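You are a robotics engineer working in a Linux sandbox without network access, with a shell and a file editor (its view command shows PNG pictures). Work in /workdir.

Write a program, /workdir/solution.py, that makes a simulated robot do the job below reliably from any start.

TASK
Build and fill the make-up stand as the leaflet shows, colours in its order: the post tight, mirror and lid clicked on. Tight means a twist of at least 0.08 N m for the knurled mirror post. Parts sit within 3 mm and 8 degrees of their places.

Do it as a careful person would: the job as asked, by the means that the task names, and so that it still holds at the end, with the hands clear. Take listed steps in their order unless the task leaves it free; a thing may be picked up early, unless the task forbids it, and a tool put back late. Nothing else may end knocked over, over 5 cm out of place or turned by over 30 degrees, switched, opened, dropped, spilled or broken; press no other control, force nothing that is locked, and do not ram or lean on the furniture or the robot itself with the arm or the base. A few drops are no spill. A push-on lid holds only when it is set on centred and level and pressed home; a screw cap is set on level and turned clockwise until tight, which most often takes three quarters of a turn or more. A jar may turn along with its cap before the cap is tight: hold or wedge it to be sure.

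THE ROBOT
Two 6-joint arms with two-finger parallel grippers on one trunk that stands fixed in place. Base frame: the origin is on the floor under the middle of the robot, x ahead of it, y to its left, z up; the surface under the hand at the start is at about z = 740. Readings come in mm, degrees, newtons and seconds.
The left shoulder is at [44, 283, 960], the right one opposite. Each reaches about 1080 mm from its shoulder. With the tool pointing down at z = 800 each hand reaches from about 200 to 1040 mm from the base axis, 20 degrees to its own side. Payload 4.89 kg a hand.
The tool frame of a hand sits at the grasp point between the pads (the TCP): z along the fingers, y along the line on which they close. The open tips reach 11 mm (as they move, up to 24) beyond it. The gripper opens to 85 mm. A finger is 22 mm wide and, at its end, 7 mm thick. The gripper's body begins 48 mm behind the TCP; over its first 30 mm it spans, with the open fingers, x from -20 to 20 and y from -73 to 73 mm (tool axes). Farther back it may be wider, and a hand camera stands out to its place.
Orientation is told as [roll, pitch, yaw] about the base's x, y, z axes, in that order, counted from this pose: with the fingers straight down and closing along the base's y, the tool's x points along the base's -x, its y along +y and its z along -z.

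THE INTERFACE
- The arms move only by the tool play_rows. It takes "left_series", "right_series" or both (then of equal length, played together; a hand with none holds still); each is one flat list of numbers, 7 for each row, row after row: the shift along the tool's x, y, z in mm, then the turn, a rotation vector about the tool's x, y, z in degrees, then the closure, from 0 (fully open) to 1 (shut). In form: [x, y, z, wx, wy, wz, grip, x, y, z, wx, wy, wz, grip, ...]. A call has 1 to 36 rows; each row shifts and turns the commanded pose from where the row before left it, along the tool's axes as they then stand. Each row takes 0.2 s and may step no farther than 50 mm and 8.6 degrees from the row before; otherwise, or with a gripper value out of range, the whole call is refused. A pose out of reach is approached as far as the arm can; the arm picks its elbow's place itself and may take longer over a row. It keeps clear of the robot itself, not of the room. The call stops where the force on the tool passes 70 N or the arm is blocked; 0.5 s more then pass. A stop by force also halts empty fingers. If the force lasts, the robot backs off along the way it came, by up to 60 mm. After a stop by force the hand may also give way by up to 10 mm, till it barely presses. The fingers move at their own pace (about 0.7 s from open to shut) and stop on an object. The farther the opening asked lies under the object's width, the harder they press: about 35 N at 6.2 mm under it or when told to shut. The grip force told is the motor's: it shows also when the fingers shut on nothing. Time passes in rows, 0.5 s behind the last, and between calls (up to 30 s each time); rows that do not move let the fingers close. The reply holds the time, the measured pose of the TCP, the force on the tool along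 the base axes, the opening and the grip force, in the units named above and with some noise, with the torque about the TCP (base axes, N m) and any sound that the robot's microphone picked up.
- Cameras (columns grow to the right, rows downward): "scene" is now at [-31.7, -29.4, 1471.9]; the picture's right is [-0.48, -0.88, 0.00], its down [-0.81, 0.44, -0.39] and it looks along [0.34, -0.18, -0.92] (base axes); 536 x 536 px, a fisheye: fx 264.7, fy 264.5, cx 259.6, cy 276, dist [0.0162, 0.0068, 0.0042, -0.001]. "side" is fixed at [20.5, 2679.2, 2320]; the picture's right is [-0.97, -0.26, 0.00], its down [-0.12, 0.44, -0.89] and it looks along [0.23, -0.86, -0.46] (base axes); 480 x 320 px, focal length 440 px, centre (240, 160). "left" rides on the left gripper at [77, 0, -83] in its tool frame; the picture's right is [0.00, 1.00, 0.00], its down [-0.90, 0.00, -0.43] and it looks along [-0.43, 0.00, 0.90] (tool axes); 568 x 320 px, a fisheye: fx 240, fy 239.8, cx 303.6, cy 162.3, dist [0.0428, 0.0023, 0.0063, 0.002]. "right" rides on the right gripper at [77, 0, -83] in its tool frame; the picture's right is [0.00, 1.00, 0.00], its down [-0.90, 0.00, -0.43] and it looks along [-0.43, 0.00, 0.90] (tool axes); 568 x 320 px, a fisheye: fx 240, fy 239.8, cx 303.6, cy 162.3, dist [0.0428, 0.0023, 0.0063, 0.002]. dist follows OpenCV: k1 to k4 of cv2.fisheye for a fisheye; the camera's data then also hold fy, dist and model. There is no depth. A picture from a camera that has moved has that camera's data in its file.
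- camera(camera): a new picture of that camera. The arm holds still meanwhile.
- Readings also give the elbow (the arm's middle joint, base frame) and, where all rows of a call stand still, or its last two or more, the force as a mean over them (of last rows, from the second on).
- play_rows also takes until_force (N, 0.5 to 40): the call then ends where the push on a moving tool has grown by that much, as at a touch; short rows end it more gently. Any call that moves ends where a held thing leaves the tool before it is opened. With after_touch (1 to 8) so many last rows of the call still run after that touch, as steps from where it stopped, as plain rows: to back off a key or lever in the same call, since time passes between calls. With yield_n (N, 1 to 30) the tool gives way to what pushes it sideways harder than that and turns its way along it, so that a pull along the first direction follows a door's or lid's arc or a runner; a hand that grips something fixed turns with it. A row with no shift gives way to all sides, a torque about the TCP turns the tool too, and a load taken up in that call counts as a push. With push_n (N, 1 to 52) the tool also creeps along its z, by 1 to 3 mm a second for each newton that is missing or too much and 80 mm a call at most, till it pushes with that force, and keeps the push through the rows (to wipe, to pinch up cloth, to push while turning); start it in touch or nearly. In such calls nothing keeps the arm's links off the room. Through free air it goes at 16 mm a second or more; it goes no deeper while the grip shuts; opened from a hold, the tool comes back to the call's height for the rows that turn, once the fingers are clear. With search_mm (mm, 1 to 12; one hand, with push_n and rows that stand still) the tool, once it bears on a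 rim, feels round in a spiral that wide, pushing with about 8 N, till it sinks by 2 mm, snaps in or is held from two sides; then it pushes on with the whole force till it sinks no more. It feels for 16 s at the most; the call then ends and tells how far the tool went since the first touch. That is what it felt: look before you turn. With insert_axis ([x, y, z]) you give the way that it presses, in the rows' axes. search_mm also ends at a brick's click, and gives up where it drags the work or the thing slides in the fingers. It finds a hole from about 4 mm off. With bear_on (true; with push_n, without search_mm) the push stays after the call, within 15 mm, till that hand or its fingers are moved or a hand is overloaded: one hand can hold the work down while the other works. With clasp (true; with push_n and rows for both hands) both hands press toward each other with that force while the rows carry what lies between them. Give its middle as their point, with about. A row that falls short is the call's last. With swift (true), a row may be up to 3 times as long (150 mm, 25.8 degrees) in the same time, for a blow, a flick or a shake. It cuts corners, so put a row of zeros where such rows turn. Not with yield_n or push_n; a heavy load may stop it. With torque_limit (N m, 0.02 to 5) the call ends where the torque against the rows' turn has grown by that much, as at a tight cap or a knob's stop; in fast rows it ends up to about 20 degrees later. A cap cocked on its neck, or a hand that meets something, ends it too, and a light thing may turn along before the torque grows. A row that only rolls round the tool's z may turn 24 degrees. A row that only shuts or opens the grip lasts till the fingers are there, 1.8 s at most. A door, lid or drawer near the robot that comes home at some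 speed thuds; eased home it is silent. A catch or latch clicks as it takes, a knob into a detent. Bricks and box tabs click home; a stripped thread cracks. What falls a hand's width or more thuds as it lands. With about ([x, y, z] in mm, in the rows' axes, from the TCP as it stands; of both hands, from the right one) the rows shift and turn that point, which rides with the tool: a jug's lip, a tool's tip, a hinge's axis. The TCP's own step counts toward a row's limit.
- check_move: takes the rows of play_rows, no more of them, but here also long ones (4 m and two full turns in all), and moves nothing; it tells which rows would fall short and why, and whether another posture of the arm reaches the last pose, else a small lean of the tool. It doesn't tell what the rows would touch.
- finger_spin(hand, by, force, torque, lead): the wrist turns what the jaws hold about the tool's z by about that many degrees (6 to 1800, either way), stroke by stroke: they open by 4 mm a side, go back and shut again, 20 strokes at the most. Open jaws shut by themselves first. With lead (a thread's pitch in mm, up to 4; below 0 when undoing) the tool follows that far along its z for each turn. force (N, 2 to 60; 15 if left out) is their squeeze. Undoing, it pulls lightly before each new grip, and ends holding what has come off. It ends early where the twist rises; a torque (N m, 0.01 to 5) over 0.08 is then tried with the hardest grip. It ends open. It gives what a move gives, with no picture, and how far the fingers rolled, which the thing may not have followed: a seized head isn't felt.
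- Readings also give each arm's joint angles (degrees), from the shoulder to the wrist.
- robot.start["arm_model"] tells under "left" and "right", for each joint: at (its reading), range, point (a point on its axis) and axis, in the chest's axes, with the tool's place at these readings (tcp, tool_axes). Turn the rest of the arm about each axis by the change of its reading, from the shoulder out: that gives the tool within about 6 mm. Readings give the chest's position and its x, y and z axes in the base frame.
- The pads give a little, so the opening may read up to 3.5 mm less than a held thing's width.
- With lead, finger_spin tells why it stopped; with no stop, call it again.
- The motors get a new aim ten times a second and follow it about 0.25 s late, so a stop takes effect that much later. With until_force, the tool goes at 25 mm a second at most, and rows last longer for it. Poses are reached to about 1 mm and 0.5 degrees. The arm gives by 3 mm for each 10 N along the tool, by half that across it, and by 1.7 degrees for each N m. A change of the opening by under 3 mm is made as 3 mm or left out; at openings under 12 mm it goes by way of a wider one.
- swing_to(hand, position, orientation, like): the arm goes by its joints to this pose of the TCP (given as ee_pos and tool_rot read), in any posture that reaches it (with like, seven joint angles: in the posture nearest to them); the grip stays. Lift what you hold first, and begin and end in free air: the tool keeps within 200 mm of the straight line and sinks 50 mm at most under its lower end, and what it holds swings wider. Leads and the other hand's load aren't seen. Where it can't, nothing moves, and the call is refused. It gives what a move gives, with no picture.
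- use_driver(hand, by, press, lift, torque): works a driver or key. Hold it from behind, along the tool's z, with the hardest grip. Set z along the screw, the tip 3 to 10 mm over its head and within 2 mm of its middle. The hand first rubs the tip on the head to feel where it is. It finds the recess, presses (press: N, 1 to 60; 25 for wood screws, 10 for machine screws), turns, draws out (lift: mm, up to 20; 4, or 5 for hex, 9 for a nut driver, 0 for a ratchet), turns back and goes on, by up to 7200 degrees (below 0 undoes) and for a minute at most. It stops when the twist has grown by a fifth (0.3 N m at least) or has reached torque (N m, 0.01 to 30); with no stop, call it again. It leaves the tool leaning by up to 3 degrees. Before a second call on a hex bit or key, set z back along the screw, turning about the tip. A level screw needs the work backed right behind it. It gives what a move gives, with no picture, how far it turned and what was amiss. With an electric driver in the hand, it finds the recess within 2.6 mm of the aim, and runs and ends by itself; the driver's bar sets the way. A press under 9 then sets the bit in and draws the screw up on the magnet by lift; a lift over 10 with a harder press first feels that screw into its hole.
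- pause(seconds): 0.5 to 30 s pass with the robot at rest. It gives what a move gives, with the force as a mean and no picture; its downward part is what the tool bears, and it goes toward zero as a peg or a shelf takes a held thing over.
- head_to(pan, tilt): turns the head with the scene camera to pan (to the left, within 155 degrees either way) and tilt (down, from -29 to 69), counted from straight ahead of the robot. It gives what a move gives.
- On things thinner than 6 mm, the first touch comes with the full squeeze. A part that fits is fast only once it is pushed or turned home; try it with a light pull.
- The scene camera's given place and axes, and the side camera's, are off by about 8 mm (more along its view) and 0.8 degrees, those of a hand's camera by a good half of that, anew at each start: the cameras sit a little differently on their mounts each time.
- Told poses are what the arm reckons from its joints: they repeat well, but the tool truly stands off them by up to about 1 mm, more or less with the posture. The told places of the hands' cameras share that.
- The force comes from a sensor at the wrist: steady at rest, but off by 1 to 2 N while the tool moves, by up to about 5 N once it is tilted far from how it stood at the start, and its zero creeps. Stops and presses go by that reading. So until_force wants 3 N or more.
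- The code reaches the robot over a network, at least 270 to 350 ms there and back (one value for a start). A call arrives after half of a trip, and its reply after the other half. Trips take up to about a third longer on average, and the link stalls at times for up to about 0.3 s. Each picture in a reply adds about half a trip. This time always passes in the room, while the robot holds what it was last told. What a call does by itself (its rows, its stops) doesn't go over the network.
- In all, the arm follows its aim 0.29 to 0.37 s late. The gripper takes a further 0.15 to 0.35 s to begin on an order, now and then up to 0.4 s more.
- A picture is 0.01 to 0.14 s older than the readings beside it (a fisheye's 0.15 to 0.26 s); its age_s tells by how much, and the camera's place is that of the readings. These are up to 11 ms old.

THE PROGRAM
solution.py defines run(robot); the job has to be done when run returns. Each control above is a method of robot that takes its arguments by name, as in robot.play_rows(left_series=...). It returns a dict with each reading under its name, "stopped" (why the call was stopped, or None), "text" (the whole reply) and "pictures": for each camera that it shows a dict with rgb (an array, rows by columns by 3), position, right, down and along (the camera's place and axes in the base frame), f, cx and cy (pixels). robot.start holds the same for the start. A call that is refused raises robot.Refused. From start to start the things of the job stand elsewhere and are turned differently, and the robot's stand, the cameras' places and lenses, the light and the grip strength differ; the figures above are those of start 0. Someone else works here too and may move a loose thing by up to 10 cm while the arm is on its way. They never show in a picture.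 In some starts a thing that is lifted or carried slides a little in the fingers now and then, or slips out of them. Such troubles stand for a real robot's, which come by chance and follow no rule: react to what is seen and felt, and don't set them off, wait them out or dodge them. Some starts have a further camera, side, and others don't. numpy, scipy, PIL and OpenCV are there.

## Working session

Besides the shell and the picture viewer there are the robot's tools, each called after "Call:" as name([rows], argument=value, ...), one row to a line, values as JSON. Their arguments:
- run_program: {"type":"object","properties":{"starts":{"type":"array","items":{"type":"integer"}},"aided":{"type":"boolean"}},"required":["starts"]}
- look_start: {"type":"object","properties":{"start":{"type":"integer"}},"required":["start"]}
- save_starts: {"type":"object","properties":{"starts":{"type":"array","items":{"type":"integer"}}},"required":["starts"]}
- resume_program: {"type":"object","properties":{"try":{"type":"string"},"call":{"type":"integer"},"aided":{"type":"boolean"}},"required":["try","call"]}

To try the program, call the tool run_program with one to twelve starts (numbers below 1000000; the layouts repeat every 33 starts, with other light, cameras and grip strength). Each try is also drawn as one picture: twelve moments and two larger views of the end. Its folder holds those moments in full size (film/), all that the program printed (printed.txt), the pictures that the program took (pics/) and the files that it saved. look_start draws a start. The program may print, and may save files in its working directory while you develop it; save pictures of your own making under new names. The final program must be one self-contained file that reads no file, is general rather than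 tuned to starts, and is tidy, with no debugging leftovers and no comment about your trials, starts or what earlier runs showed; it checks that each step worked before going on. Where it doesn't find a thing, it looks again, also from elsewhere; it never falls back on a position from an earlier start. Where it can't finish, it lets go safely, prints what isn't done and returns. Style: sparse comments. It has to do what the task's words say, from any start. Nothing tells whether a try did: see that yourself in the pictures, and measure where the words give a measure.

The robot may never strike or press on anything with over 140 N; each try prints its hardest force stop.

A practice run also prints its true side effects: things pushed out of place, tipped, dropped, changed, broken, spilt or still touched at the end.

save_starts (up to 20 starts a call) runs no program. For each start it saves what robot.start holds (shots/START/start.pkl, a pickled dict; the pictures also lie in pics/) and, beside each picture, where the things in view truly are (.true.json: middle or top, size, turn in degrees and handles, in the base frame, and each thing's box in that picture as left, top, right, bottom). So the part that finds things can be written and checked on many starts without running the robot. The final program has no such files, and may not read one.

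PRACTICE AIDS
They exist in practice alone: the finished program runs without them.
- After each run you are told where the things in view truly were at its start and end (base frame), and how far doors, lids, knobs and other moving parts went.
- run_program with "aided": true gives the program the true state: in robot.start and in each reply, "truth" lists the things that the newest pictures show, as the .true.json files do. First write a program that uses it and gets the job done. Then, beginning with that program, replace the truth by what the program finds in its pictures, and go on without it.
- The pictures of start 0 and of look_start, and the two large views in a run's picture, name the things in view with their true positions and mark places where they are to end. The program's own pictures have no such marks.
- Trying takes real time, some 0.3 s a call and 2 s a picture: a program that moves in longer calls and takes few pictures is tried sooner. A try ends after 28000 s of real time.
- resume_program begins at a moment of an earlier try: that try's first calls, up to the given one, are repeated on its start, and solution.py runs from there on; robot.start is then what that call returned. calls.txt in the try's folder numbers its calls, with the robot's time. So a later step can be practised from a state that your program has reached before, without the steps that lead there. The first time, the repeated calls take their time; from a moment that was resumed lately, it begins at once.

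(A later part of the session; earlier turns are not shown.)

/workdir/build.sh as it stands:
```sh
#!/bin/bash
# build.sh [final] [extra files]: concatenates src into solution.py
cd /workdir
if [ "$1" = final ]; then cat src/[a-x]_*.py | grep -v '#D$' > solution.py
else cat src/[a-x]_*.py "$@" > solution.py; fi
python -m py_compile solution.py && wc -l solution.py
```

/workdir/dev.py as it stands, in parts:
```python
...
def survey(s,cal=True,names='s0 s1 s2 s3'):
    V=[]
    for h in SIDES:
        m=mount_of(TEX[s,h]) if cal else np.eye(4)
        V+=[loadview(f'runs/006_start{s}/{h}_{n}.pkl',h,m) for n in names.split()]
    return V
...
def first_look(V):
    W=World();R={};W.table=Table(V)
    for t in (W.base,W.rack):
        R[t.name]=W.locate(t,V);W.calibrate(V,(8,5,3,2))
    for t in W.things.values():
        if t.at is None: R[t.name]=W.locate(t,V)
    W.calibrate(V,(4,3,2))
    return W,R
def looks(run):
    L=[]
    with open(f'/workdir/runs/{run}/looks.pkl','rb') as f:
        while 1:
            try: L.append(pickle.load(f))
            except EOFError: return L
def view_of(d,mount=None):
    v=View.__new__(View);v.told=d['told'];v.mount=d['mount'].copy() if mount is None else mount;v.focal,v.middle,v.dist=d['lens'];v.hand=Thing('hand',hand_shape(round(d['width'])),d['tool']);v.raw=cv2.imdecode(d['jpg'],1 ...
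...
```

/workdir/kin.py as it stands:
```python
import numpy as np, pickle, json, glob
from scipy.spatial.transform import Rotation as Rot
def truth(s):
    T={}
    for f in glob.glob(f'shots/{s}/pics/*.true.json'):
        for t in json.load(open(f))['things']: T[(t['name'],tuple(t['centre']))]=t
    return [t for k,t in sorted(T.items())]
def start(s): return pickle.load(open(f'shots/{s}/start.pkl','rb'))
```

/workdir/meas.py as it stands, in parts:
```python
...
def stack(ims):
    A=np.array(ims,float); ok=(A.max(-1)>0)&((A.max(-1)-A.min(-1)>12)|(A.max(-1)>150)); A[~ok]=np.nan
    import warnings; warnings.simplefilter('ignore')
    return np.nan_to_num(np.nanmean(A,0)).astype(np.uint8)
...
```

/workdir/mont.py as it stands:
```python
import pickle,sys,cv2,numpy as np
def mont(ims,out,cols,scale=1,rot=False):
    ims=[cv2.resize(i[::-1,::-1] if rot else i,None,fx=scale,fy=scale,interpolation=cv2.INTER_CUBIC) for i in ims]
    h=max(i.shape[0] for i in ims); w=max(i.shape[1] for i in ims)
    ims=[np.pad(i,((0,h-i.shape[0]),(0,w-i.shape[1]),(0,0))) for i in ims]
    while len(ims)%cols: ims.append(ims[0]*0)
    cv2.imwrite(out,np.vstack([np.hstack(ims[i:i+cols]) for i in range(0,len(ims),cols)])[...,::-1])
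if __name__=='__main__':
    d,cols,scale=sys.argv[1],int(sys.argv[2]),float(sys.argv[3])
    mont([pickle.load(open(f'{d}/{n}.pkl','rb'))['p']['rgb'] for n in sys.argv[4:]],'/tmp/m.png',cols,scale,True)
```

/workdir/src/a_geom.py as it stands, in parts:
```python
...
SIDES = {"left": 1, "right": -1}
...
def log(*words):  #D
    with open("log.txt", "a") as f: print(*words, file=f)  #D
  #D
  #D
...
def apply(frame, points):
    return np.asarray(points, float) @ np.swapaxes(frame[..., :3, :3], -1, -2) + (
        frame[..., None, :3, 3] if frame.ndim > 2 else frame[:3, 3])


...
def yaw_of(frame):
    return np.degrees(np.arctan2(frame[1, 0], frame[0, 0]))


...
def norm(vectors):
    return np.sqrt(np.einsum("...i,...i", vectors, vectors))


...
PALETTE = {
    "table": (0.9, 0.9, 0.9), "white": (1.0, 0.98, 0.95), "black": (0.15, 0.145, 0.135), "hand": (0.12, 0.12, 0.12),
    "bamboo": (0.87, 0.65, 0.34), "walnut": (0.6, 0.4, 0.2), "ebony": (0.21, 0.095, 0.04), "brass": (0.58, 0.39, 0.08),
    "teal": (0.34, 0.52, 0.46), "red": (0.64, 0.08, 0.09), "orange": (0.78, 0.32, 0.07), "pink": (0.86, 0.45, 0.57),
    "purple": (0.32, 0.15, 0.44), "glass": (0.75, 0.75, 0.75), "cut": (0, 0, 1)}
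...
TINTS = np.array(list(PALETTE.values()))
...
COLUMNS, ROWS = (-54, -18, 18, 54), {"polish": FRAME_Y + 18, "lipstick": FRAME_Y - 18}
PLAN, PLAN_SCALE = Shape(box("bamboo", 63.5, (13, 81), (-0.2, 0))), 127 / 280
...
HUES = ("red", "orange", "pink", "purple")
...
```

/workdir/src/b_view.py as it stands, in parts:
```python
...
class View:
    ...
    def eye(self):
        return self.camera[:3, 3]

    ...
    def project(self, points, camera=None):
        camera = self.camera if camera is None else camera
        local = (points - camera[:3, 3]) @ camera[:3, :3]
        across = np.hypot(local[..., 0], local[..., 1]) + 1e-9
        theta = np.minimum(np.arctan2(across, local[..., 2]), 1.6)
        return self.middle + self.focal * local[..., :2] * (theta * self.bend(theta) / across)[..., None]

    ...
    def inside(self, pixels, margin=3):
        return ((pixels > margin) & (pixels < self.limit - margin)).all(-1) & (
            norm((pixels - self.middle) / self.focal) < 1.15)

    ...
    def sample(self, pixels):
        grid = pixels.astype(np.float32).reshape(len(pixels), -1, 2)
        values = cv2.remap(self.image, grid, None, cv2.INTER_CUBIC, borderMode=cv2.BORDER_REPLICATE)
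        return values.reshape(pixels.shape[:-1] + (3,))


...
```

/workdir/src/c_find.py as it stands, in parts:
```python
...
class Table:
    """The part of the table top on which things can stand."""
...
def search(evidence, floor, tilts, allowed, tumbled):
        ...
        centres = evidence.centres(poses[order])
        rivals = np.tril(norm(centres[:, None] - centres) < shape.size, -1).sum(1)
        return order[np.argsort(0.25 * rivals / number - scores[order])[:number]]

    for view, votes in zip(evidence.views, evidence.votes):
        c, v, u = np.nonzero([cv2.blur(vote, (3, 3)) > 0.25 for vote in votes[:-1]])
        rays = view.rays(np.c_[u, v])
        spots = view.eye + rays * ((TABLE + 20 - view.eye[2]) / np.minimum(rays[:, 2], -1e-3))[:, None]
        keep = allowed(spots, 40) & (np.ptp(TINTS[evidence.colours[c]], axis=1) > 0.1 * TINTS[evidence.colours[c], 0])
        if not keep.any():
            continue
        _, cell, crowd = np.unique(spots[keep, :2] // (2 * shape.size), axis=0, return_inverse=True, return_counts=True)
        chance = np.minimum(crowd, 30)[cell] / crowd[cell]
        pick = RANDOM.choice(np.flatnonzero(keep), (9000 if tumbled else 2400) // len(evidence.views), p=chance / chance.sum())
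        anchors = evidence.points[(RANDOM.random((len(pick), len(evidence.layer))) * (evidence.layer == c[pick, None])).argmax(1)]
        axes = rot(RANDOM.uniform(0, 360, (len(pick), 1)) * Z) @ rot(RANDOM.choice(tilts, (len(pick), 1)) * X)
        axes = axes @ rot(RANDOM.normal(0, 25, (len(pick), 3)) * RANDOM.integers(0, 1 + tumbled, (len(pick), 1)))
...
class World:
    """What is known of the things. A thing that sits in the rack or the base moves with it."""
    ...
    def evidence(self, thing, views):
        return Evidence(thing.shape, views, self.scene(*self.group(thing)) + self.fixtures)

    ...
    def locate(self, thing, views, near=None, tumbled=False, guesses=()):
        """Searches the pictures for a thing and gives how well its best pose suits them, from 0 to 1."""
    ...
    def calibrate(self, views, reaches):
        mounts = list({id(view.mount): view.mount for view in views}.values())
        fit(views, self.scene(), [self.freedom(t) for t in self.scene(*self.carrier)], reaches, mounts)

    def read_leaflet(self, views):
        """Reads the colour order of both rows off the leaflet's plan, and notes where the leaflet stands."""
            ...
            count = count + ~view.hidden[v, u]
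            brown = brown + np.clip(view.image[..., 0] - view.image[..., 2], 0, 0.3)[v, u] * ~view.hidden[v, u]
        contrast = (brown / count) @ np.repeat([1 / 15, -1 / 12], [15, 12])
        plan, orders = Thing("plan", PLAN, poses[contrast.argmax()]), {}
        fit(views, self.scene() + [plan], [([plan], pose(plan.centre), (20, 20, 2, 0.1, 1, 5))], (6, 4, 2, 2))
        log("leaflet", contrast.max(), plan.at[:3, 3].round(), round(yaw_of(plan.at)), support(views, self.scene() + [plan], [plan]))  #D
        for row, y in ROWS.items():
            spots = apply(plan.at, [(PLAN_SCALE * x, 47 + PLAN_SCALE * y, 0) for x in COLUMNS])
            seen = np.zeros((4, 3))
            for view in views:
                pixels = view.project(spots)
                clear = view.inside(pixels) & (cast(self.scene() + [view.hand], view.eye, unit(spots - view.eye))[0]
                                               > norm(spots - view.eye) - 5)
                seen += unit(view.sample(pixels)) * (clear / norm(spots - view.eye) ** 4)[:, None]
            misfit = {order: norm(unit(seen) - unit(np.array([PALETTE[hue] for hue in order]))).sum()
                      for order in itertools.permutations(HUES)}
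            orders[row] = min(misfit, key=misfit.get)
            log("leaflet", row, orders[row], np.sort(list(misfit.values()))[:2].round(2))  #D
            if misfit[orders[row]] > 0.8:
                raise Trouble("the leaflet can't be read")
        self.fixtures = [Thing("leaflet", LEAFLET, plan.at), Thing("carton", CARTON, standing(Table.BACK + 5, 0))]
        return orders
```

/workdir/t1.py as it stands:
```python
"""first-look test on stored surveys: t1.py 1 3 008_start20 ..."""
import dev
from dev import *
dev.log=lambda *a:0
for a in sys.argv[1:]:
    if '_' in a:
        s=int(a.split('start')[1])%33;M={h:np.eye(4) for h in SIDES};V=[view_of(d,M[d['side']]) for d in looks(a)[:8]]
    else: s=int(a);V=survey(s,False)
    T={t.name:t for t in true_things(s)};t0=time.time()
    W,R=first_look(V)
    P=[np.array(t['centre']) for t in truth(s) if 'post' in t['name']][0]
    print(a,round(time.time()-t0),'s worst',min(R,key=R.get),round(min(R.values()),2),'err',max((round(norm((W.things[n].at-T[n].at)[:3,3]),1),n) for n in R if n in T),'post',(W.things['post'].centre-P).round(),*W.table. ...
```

```bash
cd /workdir && cat dev.py && cat fake.py
```

```text
import pickle,glob,json,sys,time
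exec(''.join(open(f).read() for f in sorted(glob.glob('/workdir/src/[a-x]_*.py'))))
from mont import mont
from kin import truth
np.set_printoptions(precision=2,suppress=True,linewidth=170)
TEX=pickle.load(open('/workdir/texcal.pkl','rb'))
def mount_of(x): return pose(x[:3],rot(x[3:6]))
def loadview(f,hand,mount):
    d=pickle.load(open(f,'rb'));r=d['r']
    return View(d['p'],mount,pose(r[hand+'_ee_pos'],Rotation.from_euler('xyz',r[hand+'_tool_rot'],degrees=True).as_matrix()@DOWN),r[hand+'_width'])
def survey(s,cal=True,names='s0 s1 s2 s3'):
    V=[]
    for h in SIDES:
        m=mount_of(TEX[s,h]) if cal else np.eye(4)
        V+=[loadview(f'runs/006_start{s}/{h}_{n}.pkl',h,m) for n in names.split()]
    return V
def true_things(s):
    out=[]
    for t in truth(s):
        n=t['name'];k={'bamboo stand base':'base','black brush cup':'cup','teal cotton pot':'pot'}.get(n,n.replace(' nail',''))
        if k in SHAPES: out.append(Thing(k,SHAPES[k],standing(*t['centre'][:2],t['yaw'],748 if 'divider' in k else 740)))
        if k=='long divider':
            r=out[-1].at@pose((0,-65,-8));out+=[Thing('rack',SHAPES['rack'],r),Thing('mirror',SHAPES['mirror'],r@standing(55,-30,90,8))]
    return out
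def overlay(v,things,k=2,hand=True):
    im=cv2.resize(np.clip(v.image*175,0,255).astype(np.uint8),None,fx=k,fy=k,interpolation=cv2.INTER_CUBIC)
    things=[t for t in things if t.at is not None]+[v.hand]
    for t in things[:None if hand else -1]:
        P=apply(t.at,t.shape.outline(apply(inv(t.at),v.eye))[0])[::2]
        d=cast(things,v.eye,unit(P-v.eye))[0];uv=v.project(P[d>norm(P-v.eye)-2]);uv=uv[v.inside(uv)]
        uv=np.round((uv+.5)*k-.5).astype(int);im[uv[:,1],uv[:,0]]=(0,255,0) if t is not v.hand else (0,200,255)
    return im
def crop(im,v,p,r,k=2):
    c=((v.project(np.asarray(p,float))+.5)*k).astype(int);r=int(r*k);im=np.pad(im,((r,r),(r,r),(0,0)));c=np.clip(c,0,np.array(im.shape[1::-1])-2*r);return im[c[1]:c[1]+2*r,c[0]:c[0]+2*r]
def log(*w): print(*w)
def first_look(V):
    W=World();R={};W.table=Table(V)
    for t in (W.base,W.rack):
        R[t.name]=W.locate(t,V);W.calibrate(V,(8,5,3,2))
    for t in W.things.values():
        if t.at is None: R[t.name]=W.locate(t,V)
    W.calibrate(V,(4,3,2))
    return W,R
def looks(run):
    L=[]
    with open(f'/workdir/runs/{run}/looks.pkl','rb') as f:
        while 1:
            try: L.append(pickle.load(f))
            except EOFError: return L
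def view_of(d,mount=None):
    v=View.__new__(View);v.told=d['told'];v.mount=d['mount'].copy() if mount is None else mount;v.focal,v.middle,v.dist=d['lens'];v.hand=Thing('hand',hand_shape(round(d['width'])),d['tool']);v.raw=cv2.imdecode(d['jpg'],1);v.limit=np.array(v.raw.shape[1::-1])-1;return v
def world_of(d,front=567):
    W=World();W.carrier={}
    for n,a in d['things'].items(): W.things[n].at=a
    for t in W.scene():
        for c in (W.base,W.rack):
            if t not in (W.base,W.rack) and c.at is not None and footprint_gaps(c,c.at,t.centre[None])[0]==0: W.carrier[t]=c
    W.table=Table.__new__(Table);W.table.front,W.table.left,W.table.right=front,650,-650
    return W
def flip(im): return im[::-1,::-1]
"""Kinematic stand-in for the robot: checks planning on all layouts without pictures."""
import dev
from dev import *
import traceback
class Fake:
    class Refused(Exception): pass
    def __init__(s):
        s.T={'left':tool_pose((607,222,1090)),'right':tool_pose((657,-242,1006))};s.w={'left':85.,'right':85.};s.t=0;s.start=s.reply();s.job=None
    def reply(s,stopped=None):
        r={'time_s':round(s.t,1),'stopped':stopped,'text':'heard: snap\ntorque asked for'}
        for h in SIDES:
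            r[h+'_ee_pos']=s.T[h][:3,3].copy();r[h+'_tool_rot']=Rotation.from_matrix(s.T[h][:3,:3]@DOWN).as_euler('xyz',degrees=True);r[h+'_width']=s.w[h];r[h+'_force']=[0,0,0];r[h+'_mean force']=[0,0,0]
        return r
    def play_rows(s,**k):
        for h in SIDES:
            if h+'_series' in k:
                R=np.reshape(k[h+'_series'],(-1,7))
                assert len(R)<=36
                for r in R:
                    if norm(r[:3])>50 or norm(r[3:6])>8.6 and (norm(r[3:5])>1e-6 or abs(r[5])>24): raise s.Refused(str(r))
                    s.T[h]=s.T[h]@pose(r[:3],rot(r[3:6]));s.t+=.2
                    a=[a for a in s.job.arms if a.side==h][0]
                    if a.spare(s.T[h][None])[0]<0: print('OUT OF REACH',h,s.T[h][:3,3])
                o=85*(1-R[-1,6]);s.w[h]=o if o>=s.w[h] or len(R)>1 and not a.held else (s.w[h] if a.held else max(o+7 if o>0 else s.w[h]-14,0))
        s.t+=.9
        return s.reply('touch' if k.get('until_force')==4 else None)
    def finger_spin(s,**k): return s.reply()
def fake_job(n,rng=None):
    f=Fake();J=Job(f);f.job=J;W=J.world;rng=np.random.default_rng(n)
    T={t.name:t for t in true_things(n)}
    W.table=Table.__new__(Table);W.table.front,W.table.left,W.table.right=567,650,-650
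    W.put(W.base,T['base'].at);W.put(W.rack,T['rack'].at)
    W.fixtures=[Thing('leaflet',LEAFLET,pose((1075,-60,740),rot(-90*Z)@rot(60*X))),Thing("carton", CARTON, standing(Table.BACK + 5, 0))]
    for t in truth(n):
        if 'post' in t['name']:
            p=W.things['post'];a=rot(rng.uniform(0,360)*Z)@rot(98*X);p.at=Floor([]).settle(p.shape.skin(2)[0],pose(np.array(t['centre'])-a@p.shape.centre,a)[None])[0]
    for k,t in W.things.items():
        if t.at is None and k in T: t.at=T[k].at
    for t in W.things.values():
        while t.at is None:
            p=np.array([rng.uniform(640,1000),rng.uniform(-520,300),750])
            if min(o.distance(p[None])[0] for o in W.scene()+W.fixtures)>55: t.at=standing(*p[:2])
    J.lay_out({r:HUES for r in ROWS});J.take_stock=lambda:0;J.track=lambda *a:0;J.sink=lambda arm,home,limit:arm.go(home,step=1.2);J.sight=lambda *a:0;J.sits=lambda *a:True;J.inspect=lambda:0
    for a in J.arms: a.look=lambda:0
    return f,J
if __name__=='__main__':
    L=[]
    for n in map(int,sys.argv[2:]):
        dev.log=(lambda *a:print(*a) if not str(a[0]).startswith(('  ','{')) and len(a)>1 else 0) if sys.argv[1]=='v' else (lambda *a:L.append(a))
        L.clear();f,J=fake_job(n);t0=time.time()
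        try: J.build();res='ok'
        except Trouble as e: res=str(e)
        print(n,res,'sim',round(f.t),'cpu',round(time.time()-t0),'picks',sum(a[0]=='pick' for a in L),[a[1:] for a in L if a[0]=='site' and a[3] is not None and (np.any(a[3][0]) or a[3][1])],{str(a[1]) for a in L if a[0]=='TROUBLE'},flush=True)
```

```bash
cd /workdir && cat > /tmp/a.py <<'E'
import sys; sys.path.insert(0,'/workdir')
import dev
from dev import *
V=survey(1,False)
W,R=first_look(V)
print(R)
E
python /tmp/a.py 2>&1 | grep -v '^   rate' | tail -40
```

```text
locate base 0.75 (array([874.,  78., 755.]), 0)
locate rack 0.76 (array([907., 360., 749.]), 0)
locate post 0.64 (array([650., 215., 752.]), 98)
locate cup 0 None
locate pot 0.85 (array([1050., -119.,  768.]), 0)
locate lid 1.02 (array([ 810., -268.,  752.]), 0)
locate red polish 0.67 (array([ 678., -122.,  776.]), 0)
locate red lipstick 0.83 (array([628.,  31., 776.]), 0)
locate orange polish 0.8 (array([ 639., -206.,  776.]), 0)
locate orange lipstick 0.74 (array([ 774., -368.,  776.]), 0)
locate pink polish 0.75 (array([ 736., -303.,  776.]), 0)
locate pink lipstick 0.87 (array([910., -87., 775.]), 0)
locate purple polish 0.8 (array([665., -65., 776.]), 0)
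locate purple lipstick 0.94 (array([673., 150., 776.]), 0)
{'base': 0.7454206478374634, 'rack': 0.760977466281098, 'post': 0.639977007206202, 'cup': 0, 'pot': 0.8480009779213593, 'lid': 1.0169402518582369, 'red polish': 0.6698386808077256, 'red lipstick': 0.8311413551799189, 'orange polish': 0.7987809385463764, 'orange lipstick': 0.7445361847111769, 'pink polish': 0.7479499014119073, 'pink lipstick': 0.8735089846890108, 'purple polish': 0.8035903026373892, 'purple lipstick': 0.9371676679912707}
```

```bash
cd /workdir && python - <<'E'
import re
p='src/c_find.py';s=open(p).read()
s=s.replace("(np.ptp(TINTS[evidence.colours[c]], axis=1) > 0.1 * TINTS[evidence.colours[c], 0])","(TINTS[evidence.colours[c]].min(1) < 0.7)")
open(p,'w').write(s)
p='t1.py';s=open(p).read()
s=s.replace("W,R=first_look(V)","W,R=first_look(V);L=[];dev.log=lambda *a:L.append(a);O=W.read_leaflet(V);dev.log=lambda *a:0;print([l[-1] for l in L],all(o==HUES for o in O.values()))")
open(p,'w').write(s)
E
(python t1.py 1 3 4 7 9 13 > /tmp/o1 2>&1 &  python t1.py 008_start12 008_start20 008_start31 009_start0 009_start4 009_start13 > /tmp/o2 2>&1; wait); cat /tmp/o1 /tmp/o2
```

```text
[0.8527727639647845, array([0.53, 0.72]), array([0.25, 0.58])] True
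1 21 s worst post 0.64 err (4.1, 'pot') post [ 0. -0.  1.] 570.0 -610.0 700.0
[0.9172725144404809, array([0.44, 0.65]), array([0.17, 0.57])] True
3 19 s worst red polish 0.42 err (2.5, 'cup') post [-2. -1.  1.] 565.0 -540.0 745.0
[0.8858348068190371, array([0.46, 0.67]), array([0.19, 0.6 ])] True
4 19 s worst orange polish 0.75 err (1.8, 'cup') post [ 0. -0.  1.] 570.0 -635.0 645.0
[0.8951874950542607, array([0.45, 0.67]), array([0.31, 0.69])] True
7 19 s worst base 0.61 err (1.5, 'purple lipstick') post [-1.  1.  1.] 570.0 -745.0 565.0
[0.7322840544201951, array([0.49, 0.7 ]), array([0.3 , 0.62])] True
9 19 s worst base 0.69 err (2.2, 'rack') post [-2. -1.  0.] 570.0 -605.0 710.0
[0.9321645087338234, array([0.53, 0.72]), array([0.26, 0.61])] True
13 19 s worst base 0.52 err (1.4, 'pot') post [-1. -1.  1.] 565.0 -705.0 600.0
[0.9573810541271134, array([0.61, 0.76]), array([0.47, 0.7 ])] True
008_start12 23 s worst base 0.69 err (2.1, 'purple polish') post [ 0. -1.  1.] 570.0 -655.0 645.0
[0.9177435587007274, array([0.59, 0.77]), array([0.4, 0.7])] True
008_start20 19 s worst base 0.63 err (1.6, 'rack') post [-2. -0.  1.] 570.0 -545.0 750.0
[0.9117955793958291, array([0.6 , 0.79]), array([0.42, 0.69])] True
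008_start31 20 s worst base 0.6 err (2.5, 'cup') post [-2.  1.  0.] 570.0 -545.0 750.0
[0.8765097176698641, array([0.52, 0.72]), array([0.68, 0.71])] True
009_start0 19 s worst base 0.7 err (2.3, 'red lipstick') post [-0. -1.  1.] 570.0 -700.0 605.0
[0.8898604486484637, array([0.57, 0.75]), array([0.42, 0.72])] True
009_start4 18 s worst pot 0.72 err (1.6, 'cup') post [ 0. -0.  1.] 570.0 -635.0 645.0
[0.9386140012368452, array([0.64, 0.79]), array([0.52, 0.76])] True
009_start13 19 s worst base 0.51 err (1.5, 'pot') post [-1. -1.  1.] 565.0 -705.0 600.0
```

```bash
cd /workdir && cat > t3.py <<'E'
"""leaflet colours in stored surveys"""
import dev
from dev import *
dev.log=lambda *a:0
ims=[]
for a in sys.argv[1:]:
    if '_' in a:
        s=int(a.split('start')[1])%33;M={h:np.eye(4) for h in SIDES};V=[view_of(d,M[d['side']]) for d in looks(a)[:8]]
    else: s=int(a);V=survey(s,False)
    W=World();W.table=Table(V)
    for t in (W.base,W.rack):
        W.locate(t,V);W.calibrate(V,(8,5,3,2))
    W.read_leaflet(V);P=W.fixtures[0].at
    print(a,P[:3,3].round(),yaw_of(P))
    row=[]
    g=np.stack(np.meshgrid(np.arange(-70,70,.5),np.arange(90,5,-.5),0),-1)[:,:,0]
    o=sorted(V,key=lambda v:norm(v.eye-P[:3,3])+1000*(~v.inside(v.project(apply(P,(0,47,0))))))
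    for v in o[:3]:
        im=np.clip(v.sample(v.project(apply(P,g.reshape(-1,3)).reshape(g.shape)))*200,0,255).astype(np.uint8)
        for r,y in ROWS.items():
            for x in COLUMNS: im[int((90-47-PLAN_SCALE*y)*2),int((PLAN_SCALE*x+70)*2)]=(0,255,0)
        row.append(im)
    ims.append(np.hstack(row))
    for r,y in ROWS.items():
        sp=apply(P,[(PLAN_SCALE*x,47+PLAN_SCALE*y,0) for x in COLUMNS]);print(o[0].sample(o[0].project(sp)).round(2).tolist())
cv2.imwrite('/tmp/m.png',np.vstack(ims)[...,::-1])
E
python t3.py 009_start0 008_start12 009_start13 1 2>&1 | cut -c1-300
```

```text
009_start0 [1068. -173.  743.] -91.83926071455056
[[0.3700000047683716, 0.07999999821186066, 0.09000000357627869], [0.550000011920929, 0.23999999463558197, 0.12999999523162842], [0.5600000023841858, 0.30000001192092896, 0.33000001311302185], [0.17000000178813934, 0.09000000357627869, 0.18000000715255737]]
[[0.41999998688697815, 0.07000000029802322, 0.009999999776482582], [0.6000000238418579, 0.23999999463558197, 0.07999999821186066], [0.6399999856948853, 0.3199999928474426, 0.3499999940395355], [0.20999999344348907, 0.09000000357627869, 0.1599999964237213]]
008_start12 [1030. -127.  744.] -97.6619454343915
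[[0.5, 0.15000000596046448, 0.11999999731779099], [0.75, 0.38999998569488525, 0.23000000417232513], [0.8299999833106995, 0.5199999809265137, 0.5799999833106995], [0.2199999988079071, 0.12999999523162842, 0.25]]
[[0.5699999928474426, 0.09000000357627869, 0.05000000074505806], [0.8199999928474426, 0.3400000035762787, 0.10999999940395355], [0.8700000047683716, 0.46000000834465027, 0.5], [0.25999999046325684, 0.11999999731779099, 0.25999999046325684]]
009_start13 [1067. -213.  744.] -93.03135332949238
[[0.4000000059604645, 0.10999999940395355, 0.10999999940395355], [0.6600000262260437, 0.3400000035762787, 0.20000000298023224], [0.800000011920929, 0.5, 0.550000011920929], [0.25, 0.15000000596046448, 0.30000001192092896]]
[[0.4399999976158142, 0.07000000029802322, 0.05999999865889549], [0.699999988079071, 0.30000001192092896, 0.10000000149011612], [0.8299999833106995, 0.44999998807907104, 0.49000000953674316], [0.2800000011920929, 0.15000000596046448, 0.2800000011920929]]
1 [1052.   30.  741.] -89.26000012747113
[[0.5400000214576721, 0.15000000596046448, 0.15000000596046448], [0.7699999809265137, 0.3700000047683716, 0.18000000715255737], [0.7799999713897705, 0.4399999976158142, 0.5099999904632568], [0.28999999165534973, 0.18000000715255737, 0.3499999940395355]]
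[[0.6100000143051147, 0.10999999940395355, 0.10000000149011612], [0.8899999856948853, 0.38999998569488525, 0.15000000596046448], [0.9300000071525574, 0.5199999809265137, 0.6000000238418579], [0.3199999928474426, 0.15000000596046448, 0.3199999928474426]]
```

View /tmp/m.png

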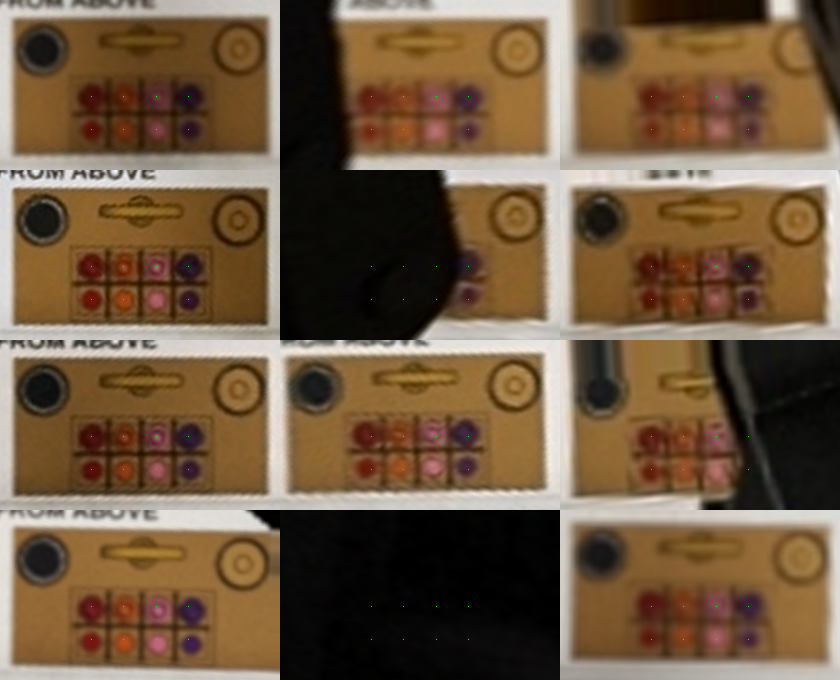

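```bash
cd /workdir && python - <<'E'
p='src/c_find.py';s=open(p).read()
a=s.index("            seen = np.zeros((4, 3))");b=s.index("            orders[row] = min(misfit")
s=s[:a]+"""            seen = np.log([view.sample(view.project(spots)).clip(0) + 0.1 for view in views])
            misfit = {order: (seen - np.log(np.array([PALETTE[hue] for hue in order]) + 0.1)).std(1).mean(1).min()
                      for order in itertools.permutations(HUES)}
"""+s[b:]
s=s.replace("if misfit[orders[row]] > 0.8:","if misfit[orders[row]] > 0.25:")
open(p,'w').write(s)
E
(python t1.py 1 3 4 7 9 13 > /tmp/o1 2>&1 &  python t1.py 008_start12 008_start20 008_start31 009_start0 009_start4 009_start13 > /tmp/o2 2>&1; wait); grep -h array /tmp/o1 /tmp/o2; ./build.sh
```

```text
[0.8527727639647845, array([0.14, 0.29]), array([0.1 , 0.26])] True
[0.9172725144404809, array([0.14, 0.31]), array([0.12, 0.31])] True
[0.8858348068190371, array([0.13, 0.3 ]), array([0.15, 0.33])] True
[0.8951874950542607, array([0.14, 0.3 ]), array([0.11, 0.32])] True
[0.7322840544201951, array([0.14, 0.29]), array([0.11, 0.29])] True
[0.9321645087338234, array([0.15, 0.31]), array([0.09, 0.31])] True
[0.9573810541271134, array([0.18, 0.32]), array([0.12, 0.32])] True
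[0.9177435587007274, array([0.18, 0.33]), array([0.09, 0.29])] True
[0.9117955793958291, array([0.18, 0.31]), array([0.1 , 0.31])] True
[0.8765097176698641, array([0.19, 0.3 ]), array([0.15, 0.32])] True
[0.8898604486484637, array([0.17, 0.33]), array([0.19, 0.34])] True
[0.9386140012368452, array([0.17, 0.32]), array([0.1 , 0.32])] True
1849 solution.py
```

Call:
run_program(starts=[33,46,45])

```text
start 33: the program ran to its end; ended at 1233 s after 487 calls; force stops 0; side effects: none; picture: runs/012_start33/film.png
truly, at the start (base frame, mm): bamboo stand base middle [867.0, -53.0, 755.0], turned -141.0 degrees; long divider middle [971.0, 280.0, 763.0], turned -66.0 degrees; short divider middle [914.0, 298.0, 763.0], turned -66.0 degrees; short divider middle [873.0, 280.0, 763.0], turned -66.0 degrees; short divider middle [833.0, 262.0, 763.0], turned -66.0 degrees; black brush cup middle [658.0, 57.0, 783.0], turned 36.0 degrees; teal cotton pot middle [941.0, -292.0, 768.0], turned 58.0 degrees; red lipstick middle [705.0, -544.0, 776.0], turned -131.0 degrees; red nail polish middle [661.0, -153.0, 776.0], turned 49.0 degrees; orange lipstick middle [746.0, -319.0, 776.0], turned 25.0 degrees; orange nail polish middle [694.0, -375.0, 776.0], turned -120.0 degrees; pink lipstick middle [965.0, -365.0, 776.0], turned -14.0 degrees; pink nail polish middle [662.0, -302.0, 776.0], turned -86.0 degrees; purple lipstick middle [694.0, -471.0, 776.0], turned -140.0 degrees; purple nail polish middle [657.0, -213.0, 776.0], turned 22.0 degrees; knurled mirror post middle [732.0, 172.0, 751.0], turned 101.0 degrees
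truly, at the end (base frame, mm): bamboo stand base middle [820.0, -37.0, 755.0], turned -99.0 degrees; long divider middle [721.0, 401.0, 755.0], turned 1.0 degrees; short divider middle [913.0, 298.0, 763.0], turned -66.0 degrees; short divider middle [872.0, 279.0, 763.0], turned -66.0 degrees; short divider middle [833.0, 262.0, 763.0], turned -66.0 degrees; black brush cup middle [658.0, 57.0, 783.0], turned 36.0 degrees; teal cotton pot middle [941.0, -292.0, 768.0], turned 58.0 degrees; red lipstick middle [705.0, -544.0, 776.0], turned -131.0 degrees; red nail polish middle [661.0, -153.0, 776.0], turned 49.0 degrees; orange lipstick middle [746.0, -319.0, 776.0], turned 25.0 degrees; orange nail polish middle [694.0, -375.0, 776.0], turned -120.0 degrees; pink lipstick middle [965.0, -365.0, 776.0], turned -14.0 degrees; pink nail polish middle [662.0, -302.0, 776.0], turned -86.0 degrees; purple lipstick middle [694.0, -471.0, 776.0], turned -140.0 degrees; purple nail polish middle [657.0, -213.0, 776.0], turned 22.0 degrees; knurled mirror post middle [732.0, 172.0, 751.0], turned 101.0 degrees
Stopped: a step keeps failing
Not done: long divider, first short divider, second short divider, third short divider, post, mirror, cup, pot, lid, red polish, orange polish, pink polish, purple polish, red lipstick, orange lipstick, pink lipstick, purple lipstick

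start 46: the program ran to its end; ended at 1301 s after 531 calls; force stops 0; side effects: none; picture: runs/012_start46/film.png
truly, at the start (base frame, mm): bamboo stand base middle [889.0, -16.0, 755.0], turned -40.0 degrees; long divider middle [1000.0, 236.0, 763.0], turned -103.0 degrees; short divider middle [965.0, 285.0, 763.0], turned -103.0 degrees; short divider middle [921.0, 295.0, 763.0], turned -103.0 degrees; short divider middle [879.0, 304.0, 763.0], turned -103.0 degrees; black brush cup middle [677.0, 100.0, 783.0], turned -112.0 degrees; teal cotton pot middle [701.0, -230.0, 768.0], turned -175.0 degrees; red lipstick middle [627.0, -245.0, 776.0], turned 98.0 degrees; red nail polish middle [644.0, -162.0, 776.0], turned 41.0 degrees; orange lipstick middle [772.0, -210.0, 776.0], turned 133.0 degrees; orange nail polish middle [648.0, -381.0, 776.0], turned -131.0 degrees; pink lipstick middle [719.0, -300.0, 776.0], turned -5.0 degrees; pink nail polish middle [666.0, -304.0, 776.0], turned 129.0 degrees; purple lipstick middle [840.0, -233.0, 776.0], turned 167.0 degrees; purple nail polish middle [865.0, -455.0, 776.0], turned 29.0 degrees; knurled mirror post middle [709.0, 237.0, 751.0], turned -94.0 degrees
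truly, at the end (base frame, mm): bamboo stand base middle [809.0, -50.0, 755.0], turned -69.0 degrees; long divider middle [781.0, -60.0, 769.0], turned -69.0 degrees; short divider middle [781.0, -60.0, 769.0], turned -159.0 degrees; short divider middle [769.0, -27.0, 769.0], turned -159.0 degrees; short divider middle [794.0, -94.0, 769.0], turned -159.0 degrees; black brush cup middle [808.0, 65.0, 796.0], turned -119.0 degrees; teal cotton pot middle [885.0, -136.0, 781.0], turned -167.0 degrees; red lipstick middle [743.0, -17.0, 790.0], turned 109.0 degrees; red nail polish middle [779.0, -4.0, 790.0], turned 46.0 degrees; orange lipstick middle [757.0, -49.0, 790.0], turned 104.0 degrees; orange nail polish middle [792.0, -37.0, 790.0], turned -102.0 degrees; pink lipstick middle [770.0, -82.0, 790.0], turned -25.0 degrees; pink nail polish middle [805.0, -70.0, 790.0], turned 152.0 degrees; purple lipstick middle [783.0, -119.0, 790.0], turned -136.0 degrees; purple nail polish middle [816.0, -105.0, 790.0], turned 63.0 degrees; knurled mirror post middle [856.0, -32.0, 791.0], turned 92.0 degrees

start 45: the program ran to its end; ended at 1207 s after 482 calls; force stops 0; side effects: none; picture: runs/012_start45/film.png
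truly, at the start (base frame, mm): bamboo stand base middle [784.0, 40.0, 755.0], turned -87.0 degrees; long divider middle [905.0, 285.0, 763.0], turned -90.0 degrees; short divider middle [860.0, 325.0, 763.0], turned -90.0 degrees; short divider middle [815.0, 325.0, 763.0], turned -90.0 degrees; short divider middle [772.0, 325.0, 763.0], turned -90.0 degrees; black brush cup middle [641.0, 101.0, 783.0], turned -115.0 degrees; teal cotton pot middle [936.0, -68.0, 768.0], turned -66.0 degrees; red lipstick middle [617.0, -189.0, 776.0], turned -103.0 degrees; red nail polish middle [769.0, -300.0, 776.0], turned -86.0 degrees; orange lipstick middle [878.0, -421.0, 776.0], turned 179.0 degrees; orange nail polish middle [745.0, -202.0, 776.0], turned 12.0 degrees; pink lipstick middle [1025.0, -305.0, 776.0], turned -109.0 degrees; pink nail polish middle [615.0, -28.0, 776.0], turned -109.0 degrees; purple lipstick middle [656.0, -303.0, 776.0], turned 86.0 degrees; purple nail polish middle [870.0, -372.0, 776.0], turned -48.0 degrees; knurled mirror post middle [803.0, 472.0, 751.0], turned 84.0 degrees
truly, at the end (base frame, mm): bamboo stand base middle [781.0, 40.0, 755.0], turned -87.0 degrees; long divider middle [751.0, 38.0, 769.0], turned -87.0 degrees; short divider middle [751.0, 38.0, 769.0], turned -177.0 degrees; short divider middle [750.0, 74.0, 769.0], turned -177.0 degrees; short divider middle [753.0, 3.0, 769.0], turned -177.0 degrees; black brush cup middle [815.0, 149.0, 796.0], turned -119.0 degrees; teal cotton pot middle [826.0, -66.0, 781.0], turned -59.0 degrees; red lipstick middle [729.0, 91.0, 790.0], turned -82.0 degrees; red nail polish middle [766.0, 93.0, 790.0], turned -76.0 degrees; orange lipstick middle [732.0, 57.0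, 790.0], turned 142.0 degrees; orange nail polish middle [770.0, 57.0, 790.0], turned 3.0 degrees; pink lipstick middle [733.0, 19.0, 790.0], turned -60.0 degrees; pink nail polish middle [769.0, 22.0, 790.0], turned -76.0 degrees; purple lipstick middle [735.0, -15.0, 790.0], turned 42.0 degrees; purple nail polish middle [772.0, -14.0, 790.0], turned 6.0 degrees; knurled mirror post middle [831.0, 42.0, 791.0], turned -46.0 degrees
```

```bash
cd /workdir; cat lg.sh; grep -v '^   rate\|^  look\|settle' runs/012_start33/log.txt | cut -c1-200 | sed -n '20,110p'
```

```text
#!/bin/bash
# lg.sh run from to : compact log
grep -vE "^(left_|right_|chest|head pan|time_s|fingers rolled|strokes|stopped: )" runs/$1/log.txt | sed "s/; the commanded pose is now the measured one//; s/the left tool went since the first touch/went/; s/the right tool went since the first touch/went/; s/stopped in row [0-9]* (\(left\|right\) hand): //; s/it sank and bears again, or is held from two sides/SANK/; s/  */ /g" | awk -v a="$2" -v b="$3" 'BEGIN{on=(a=="")} !on&&$0~a{on=1} on&&b!=""&&$0~b&&n>0{exit} on{print;n++}' | grep -v "${4:-^ settle}" | cut -c1-250
  track base 0.83 [-0.17  0.08 -0.  ]
mount right [ 1.31 -2.18 -1.88] [-0.24 -0.15  0.17] [867.25 -54.19 740.  ]
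  track base 0.78 [ 0.47 -0.47  0.  ]
  track base 0.78 [0.25 0.22 0.  ]
mount left [ 3.85 -2.22  1.14] [ 0.37 -0.13  0.12] [867.7  -54.53 740.  ]
site rack 1.5 (array([0., 0.]), 0) []
site base 19.0 (array([-60.,  15.]), 45) []
pick base right 1.6 tilt 0 yaw 39 [838.95   9.14 780.25]
  resync [-1.5 -1.6 -1.8]
  resync [-0.85  0.46 -1.95]
  track base 0.82 [-0.55  0.07  0.  ]
  gripped 6.8 [-0.41 -0.33 -0.65] [-1.2  0.4  0.3]
  track base 0.86 [-0.37 -0.53  0.  ]
site base 6.7 (array([0., 0.]), 0) []
pick long divider left 3.7 tilt 0 yaw -66 [949.73 327.86 786.17]
  resync [ 0.9 -1.4 -2.5]
  resync [0.77 2.54 0.63]
  track rack 0.52 [-0.44 -0.05  0.  ]
  gripped 4.0 [-0.5  -0.3  -0.53] [-0.4  0.4 -0.1]
place long divider left 1.5 yaw -96 [778.31 -36.88 754.  ]
  resync [ 1.16 -1.4   1.4 ]
  track base 0.88 [0.57 0.04 0.  ]
  in hand 0.62 slide 0.0 swing 0 unslid 0.62 -0.28 [-0.2   0.75 -0.04] [ 0.04 -0.08  0.23]
  track base 0.86 [0.35 0.07 0.  ]
  in hand 0.56 slide -6.0 swing 0 unslid 0.53 -0.1 [-0.06  0.3  -5.99] [ 0.06 -0.   -0.05]
place long divider left 1.5 yaw -96 [779.23 -36.73 754.  ]
  track base 0.86 [-0.29  0.03 -0.  ]
  in hand 0.65 slide 0.0 swing 0 unslid 0.65 -0.03 [-0.1  -0.27  0.  ] [ 0.07 -0.01 -0.04]
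  track base 0.85 [0.49 0.   0.  ]
  in hand 0.46 slide 0.0 swing 0 unslid 0.46 -0.2 [-0.08  0.64  0.01] [ 0.03 -0.   -0.03]
   left 235.2 [783.8  18.9 793.1] [0.7 0.9 0.6] 4.0 []
  lowered [ 1.82 -0.33 -6.42]
   left 252.8 [785.9  23.  791.7] [-4.8 -4.7  7.8] 4.0 ['the left tool went since the first touch: [2.0, 4.1, -1.5]']
  lowered [ 6.12  1.31 -5.01]
TROUBLE the long divider does not go in
  resync [ 1.15  3.19 -4.7 ]
place long divider left 1.4 yaw 0 [720. 400. 740.]
  resync [-1.17 -1.06  1.72]
  in hand 0.91 slide 6.0 swing 0 unslid 0.89 0.27 [ 0.07 -1.79  6.04] [0.1  0.02 0.08]
place long divider left 0.7 yaw 0 [720. 400. 740.]
  in hand 0.9 slide 3.0 swing 0 unslid 0.85 0.13 [-0.37 -0.15  2.97] [0.14 0.01 0.22]
  in hand 0.96 slide 0.0 swing 0 unslid 0.96 0.13 [-0.34 -0.13 -0.03] [-0.01 -0.04  0.  ]
   left 280.5 [665.4 400.3 777.3] [0.  0.3 0.1] 4.0 []
  lowered [ 0.03 -0.25  4.37]
pick long divider left 1.8 tilt 0 yaw 0 [720.   400.   773.17]
  track long divider 0.77 [-2.02  0.14 -0.  ]
  gripped 4.0 [-0.23  0.46  0.07] [-0.3 -0.2  0. ]
place long divider left 1.5 yaw -96 [779.43 -36.7  754.  ]
  resync [1.89 0.83 0.2 ]
  track base 0.74 [-1.76  3.09  0.  ]
  in hand 0.76 slide 0.0 swing 0 unslid 0.76 -0.4 [-0.    1.15  0.12] [ 0.35 -0.16  0.37]
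  track base 0.72 [ 0.37 -0.04  0.  ]
  in hand 0.7 slide 3.0 swing 0 unslid 0.68 -0.29 [0.13 0.16 2.99] [0.   0.02 0.01]
place long divider left 1.0 yaw -100 [778.33 -31.67 754.  ]
  track base 0.7 [-0.53 -0.01  0.  ]
  in hand 0.79 slide 0.0 swing 0 unslid 0.79 -0.19 [ 0.04 -0.52  0.02] [0.04 0.02 0.01]
  track base 0.74 [ 0.16 -0.03  0.  ]
  in hand 0.76 slide 0.0 swing 0 unslid 0.76 -0.28 [0.32 0.04 0.01] [ 0.   -0.02 -0.01]
   left 349.6 [777.8 -31.  795.5] [0.1 0.7 1. ] 4.0 []
  lowered [ 1.44  0.68 -5.26]
   left 367.2 [777.7 -31.1 795.1] [-1.4 -4.2  8.6] 4.0 ['the left tool went since the first touch: [-0.3, 0.1, -0.3]']
  lowered [ 1.32  0.6  -4.86]
TROUBLE the long divider does not go in
  resync [ 0.06  2.37 -4.4 ]
place long divider left 1.2 yaw 0 [720. 400. 740.]
  resync [-1.46 -0.78 -0.53]
  in hand 0.97 slide 0.0 swing 0 unslid 0.97 0.2 [ 0.48 -1.35  0.09] [-0.02 -0.02  0.13]
  in hand 0.85 slide 0.0 swing 0 unslid 0.85 -0.28 [-0.06  0.13  0.08] [ 0.   -0.14  0.05]
   left 393.9 [720.6 400.  772.7] [0.2 0.1 0.4] 4.0 []
  lowered [ 0.58 -0.33  3.71]
pick long divider left 1.9 tilt 0 yaw 0 [720.   400.   773.17]
  track long divider 0.76 [ 0.43 -0.47 -0.  ]
  gripped 4.0 [-0.76  0.38  0.57] [ 0.2 -0.2 -0.3]
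place long divider left 1.6 yaw 80 [777.96 -31.71 754.  ]
  track base 0.62 [ 4.4  -2.39  0.  ]
  in hand 0.87 slide 0.0 swing 0 unslid 0.87 -0.19 [0.08 0.19 0.07] [ 0.35 -0.05  0.26]
  track base 0.58 [-0.22 -0.47  0.  ]
  in hand 0.81 slide 0.0 swing 0 unslid 0.81 -0.27 [0.08 0.06 0.03] [ 0.   -0.    0.01]
   left 450.3 [782.2 -34.8 795.5] [0.8 0.7 1.5] 4.0 []
  lowered [ 1.34  0.28 -8.8 ]
   left 467.9 [781.5 -34.9 795. ] [-0.7 -3.5  8.3] 4.0 ['the left tool went since the first touch: [-0.7, -0.1, -0.3]']
  lowered [ 1.56  0.95 -8.3 ]
TROUBLE the long divider does not go in
  resync [ 1.1   2.18 -4.8 ]
place long divider left 1.3 yaw 0 [720. 400. 740.]
  resync [-1.83 -0.38  0.91]
  in hand 0.88 slide 6.0 swing 0 unslid 0.87 0.04 [ 0.35 -0.92  6.08] [0.1  0.37 0.14]
place long divider left 0.7 yaw 0 [720. 400. 740.]
  in hand 0.86 slide 0.0 swing 0 unslid 0.86 -0.29 [-0.09  0.19  0.04] [0.01 0.12 0.03]
  in hand 0.86 slide 0.0 swing 0 unslid 0.86 -0.25 [ 0.18 -0.17  0.04] [-0.01  0.2   0.  ]
   left 496.0 [721.7 400.3 775.6] [-0.1  0.1  0. ] 4.0 []
```

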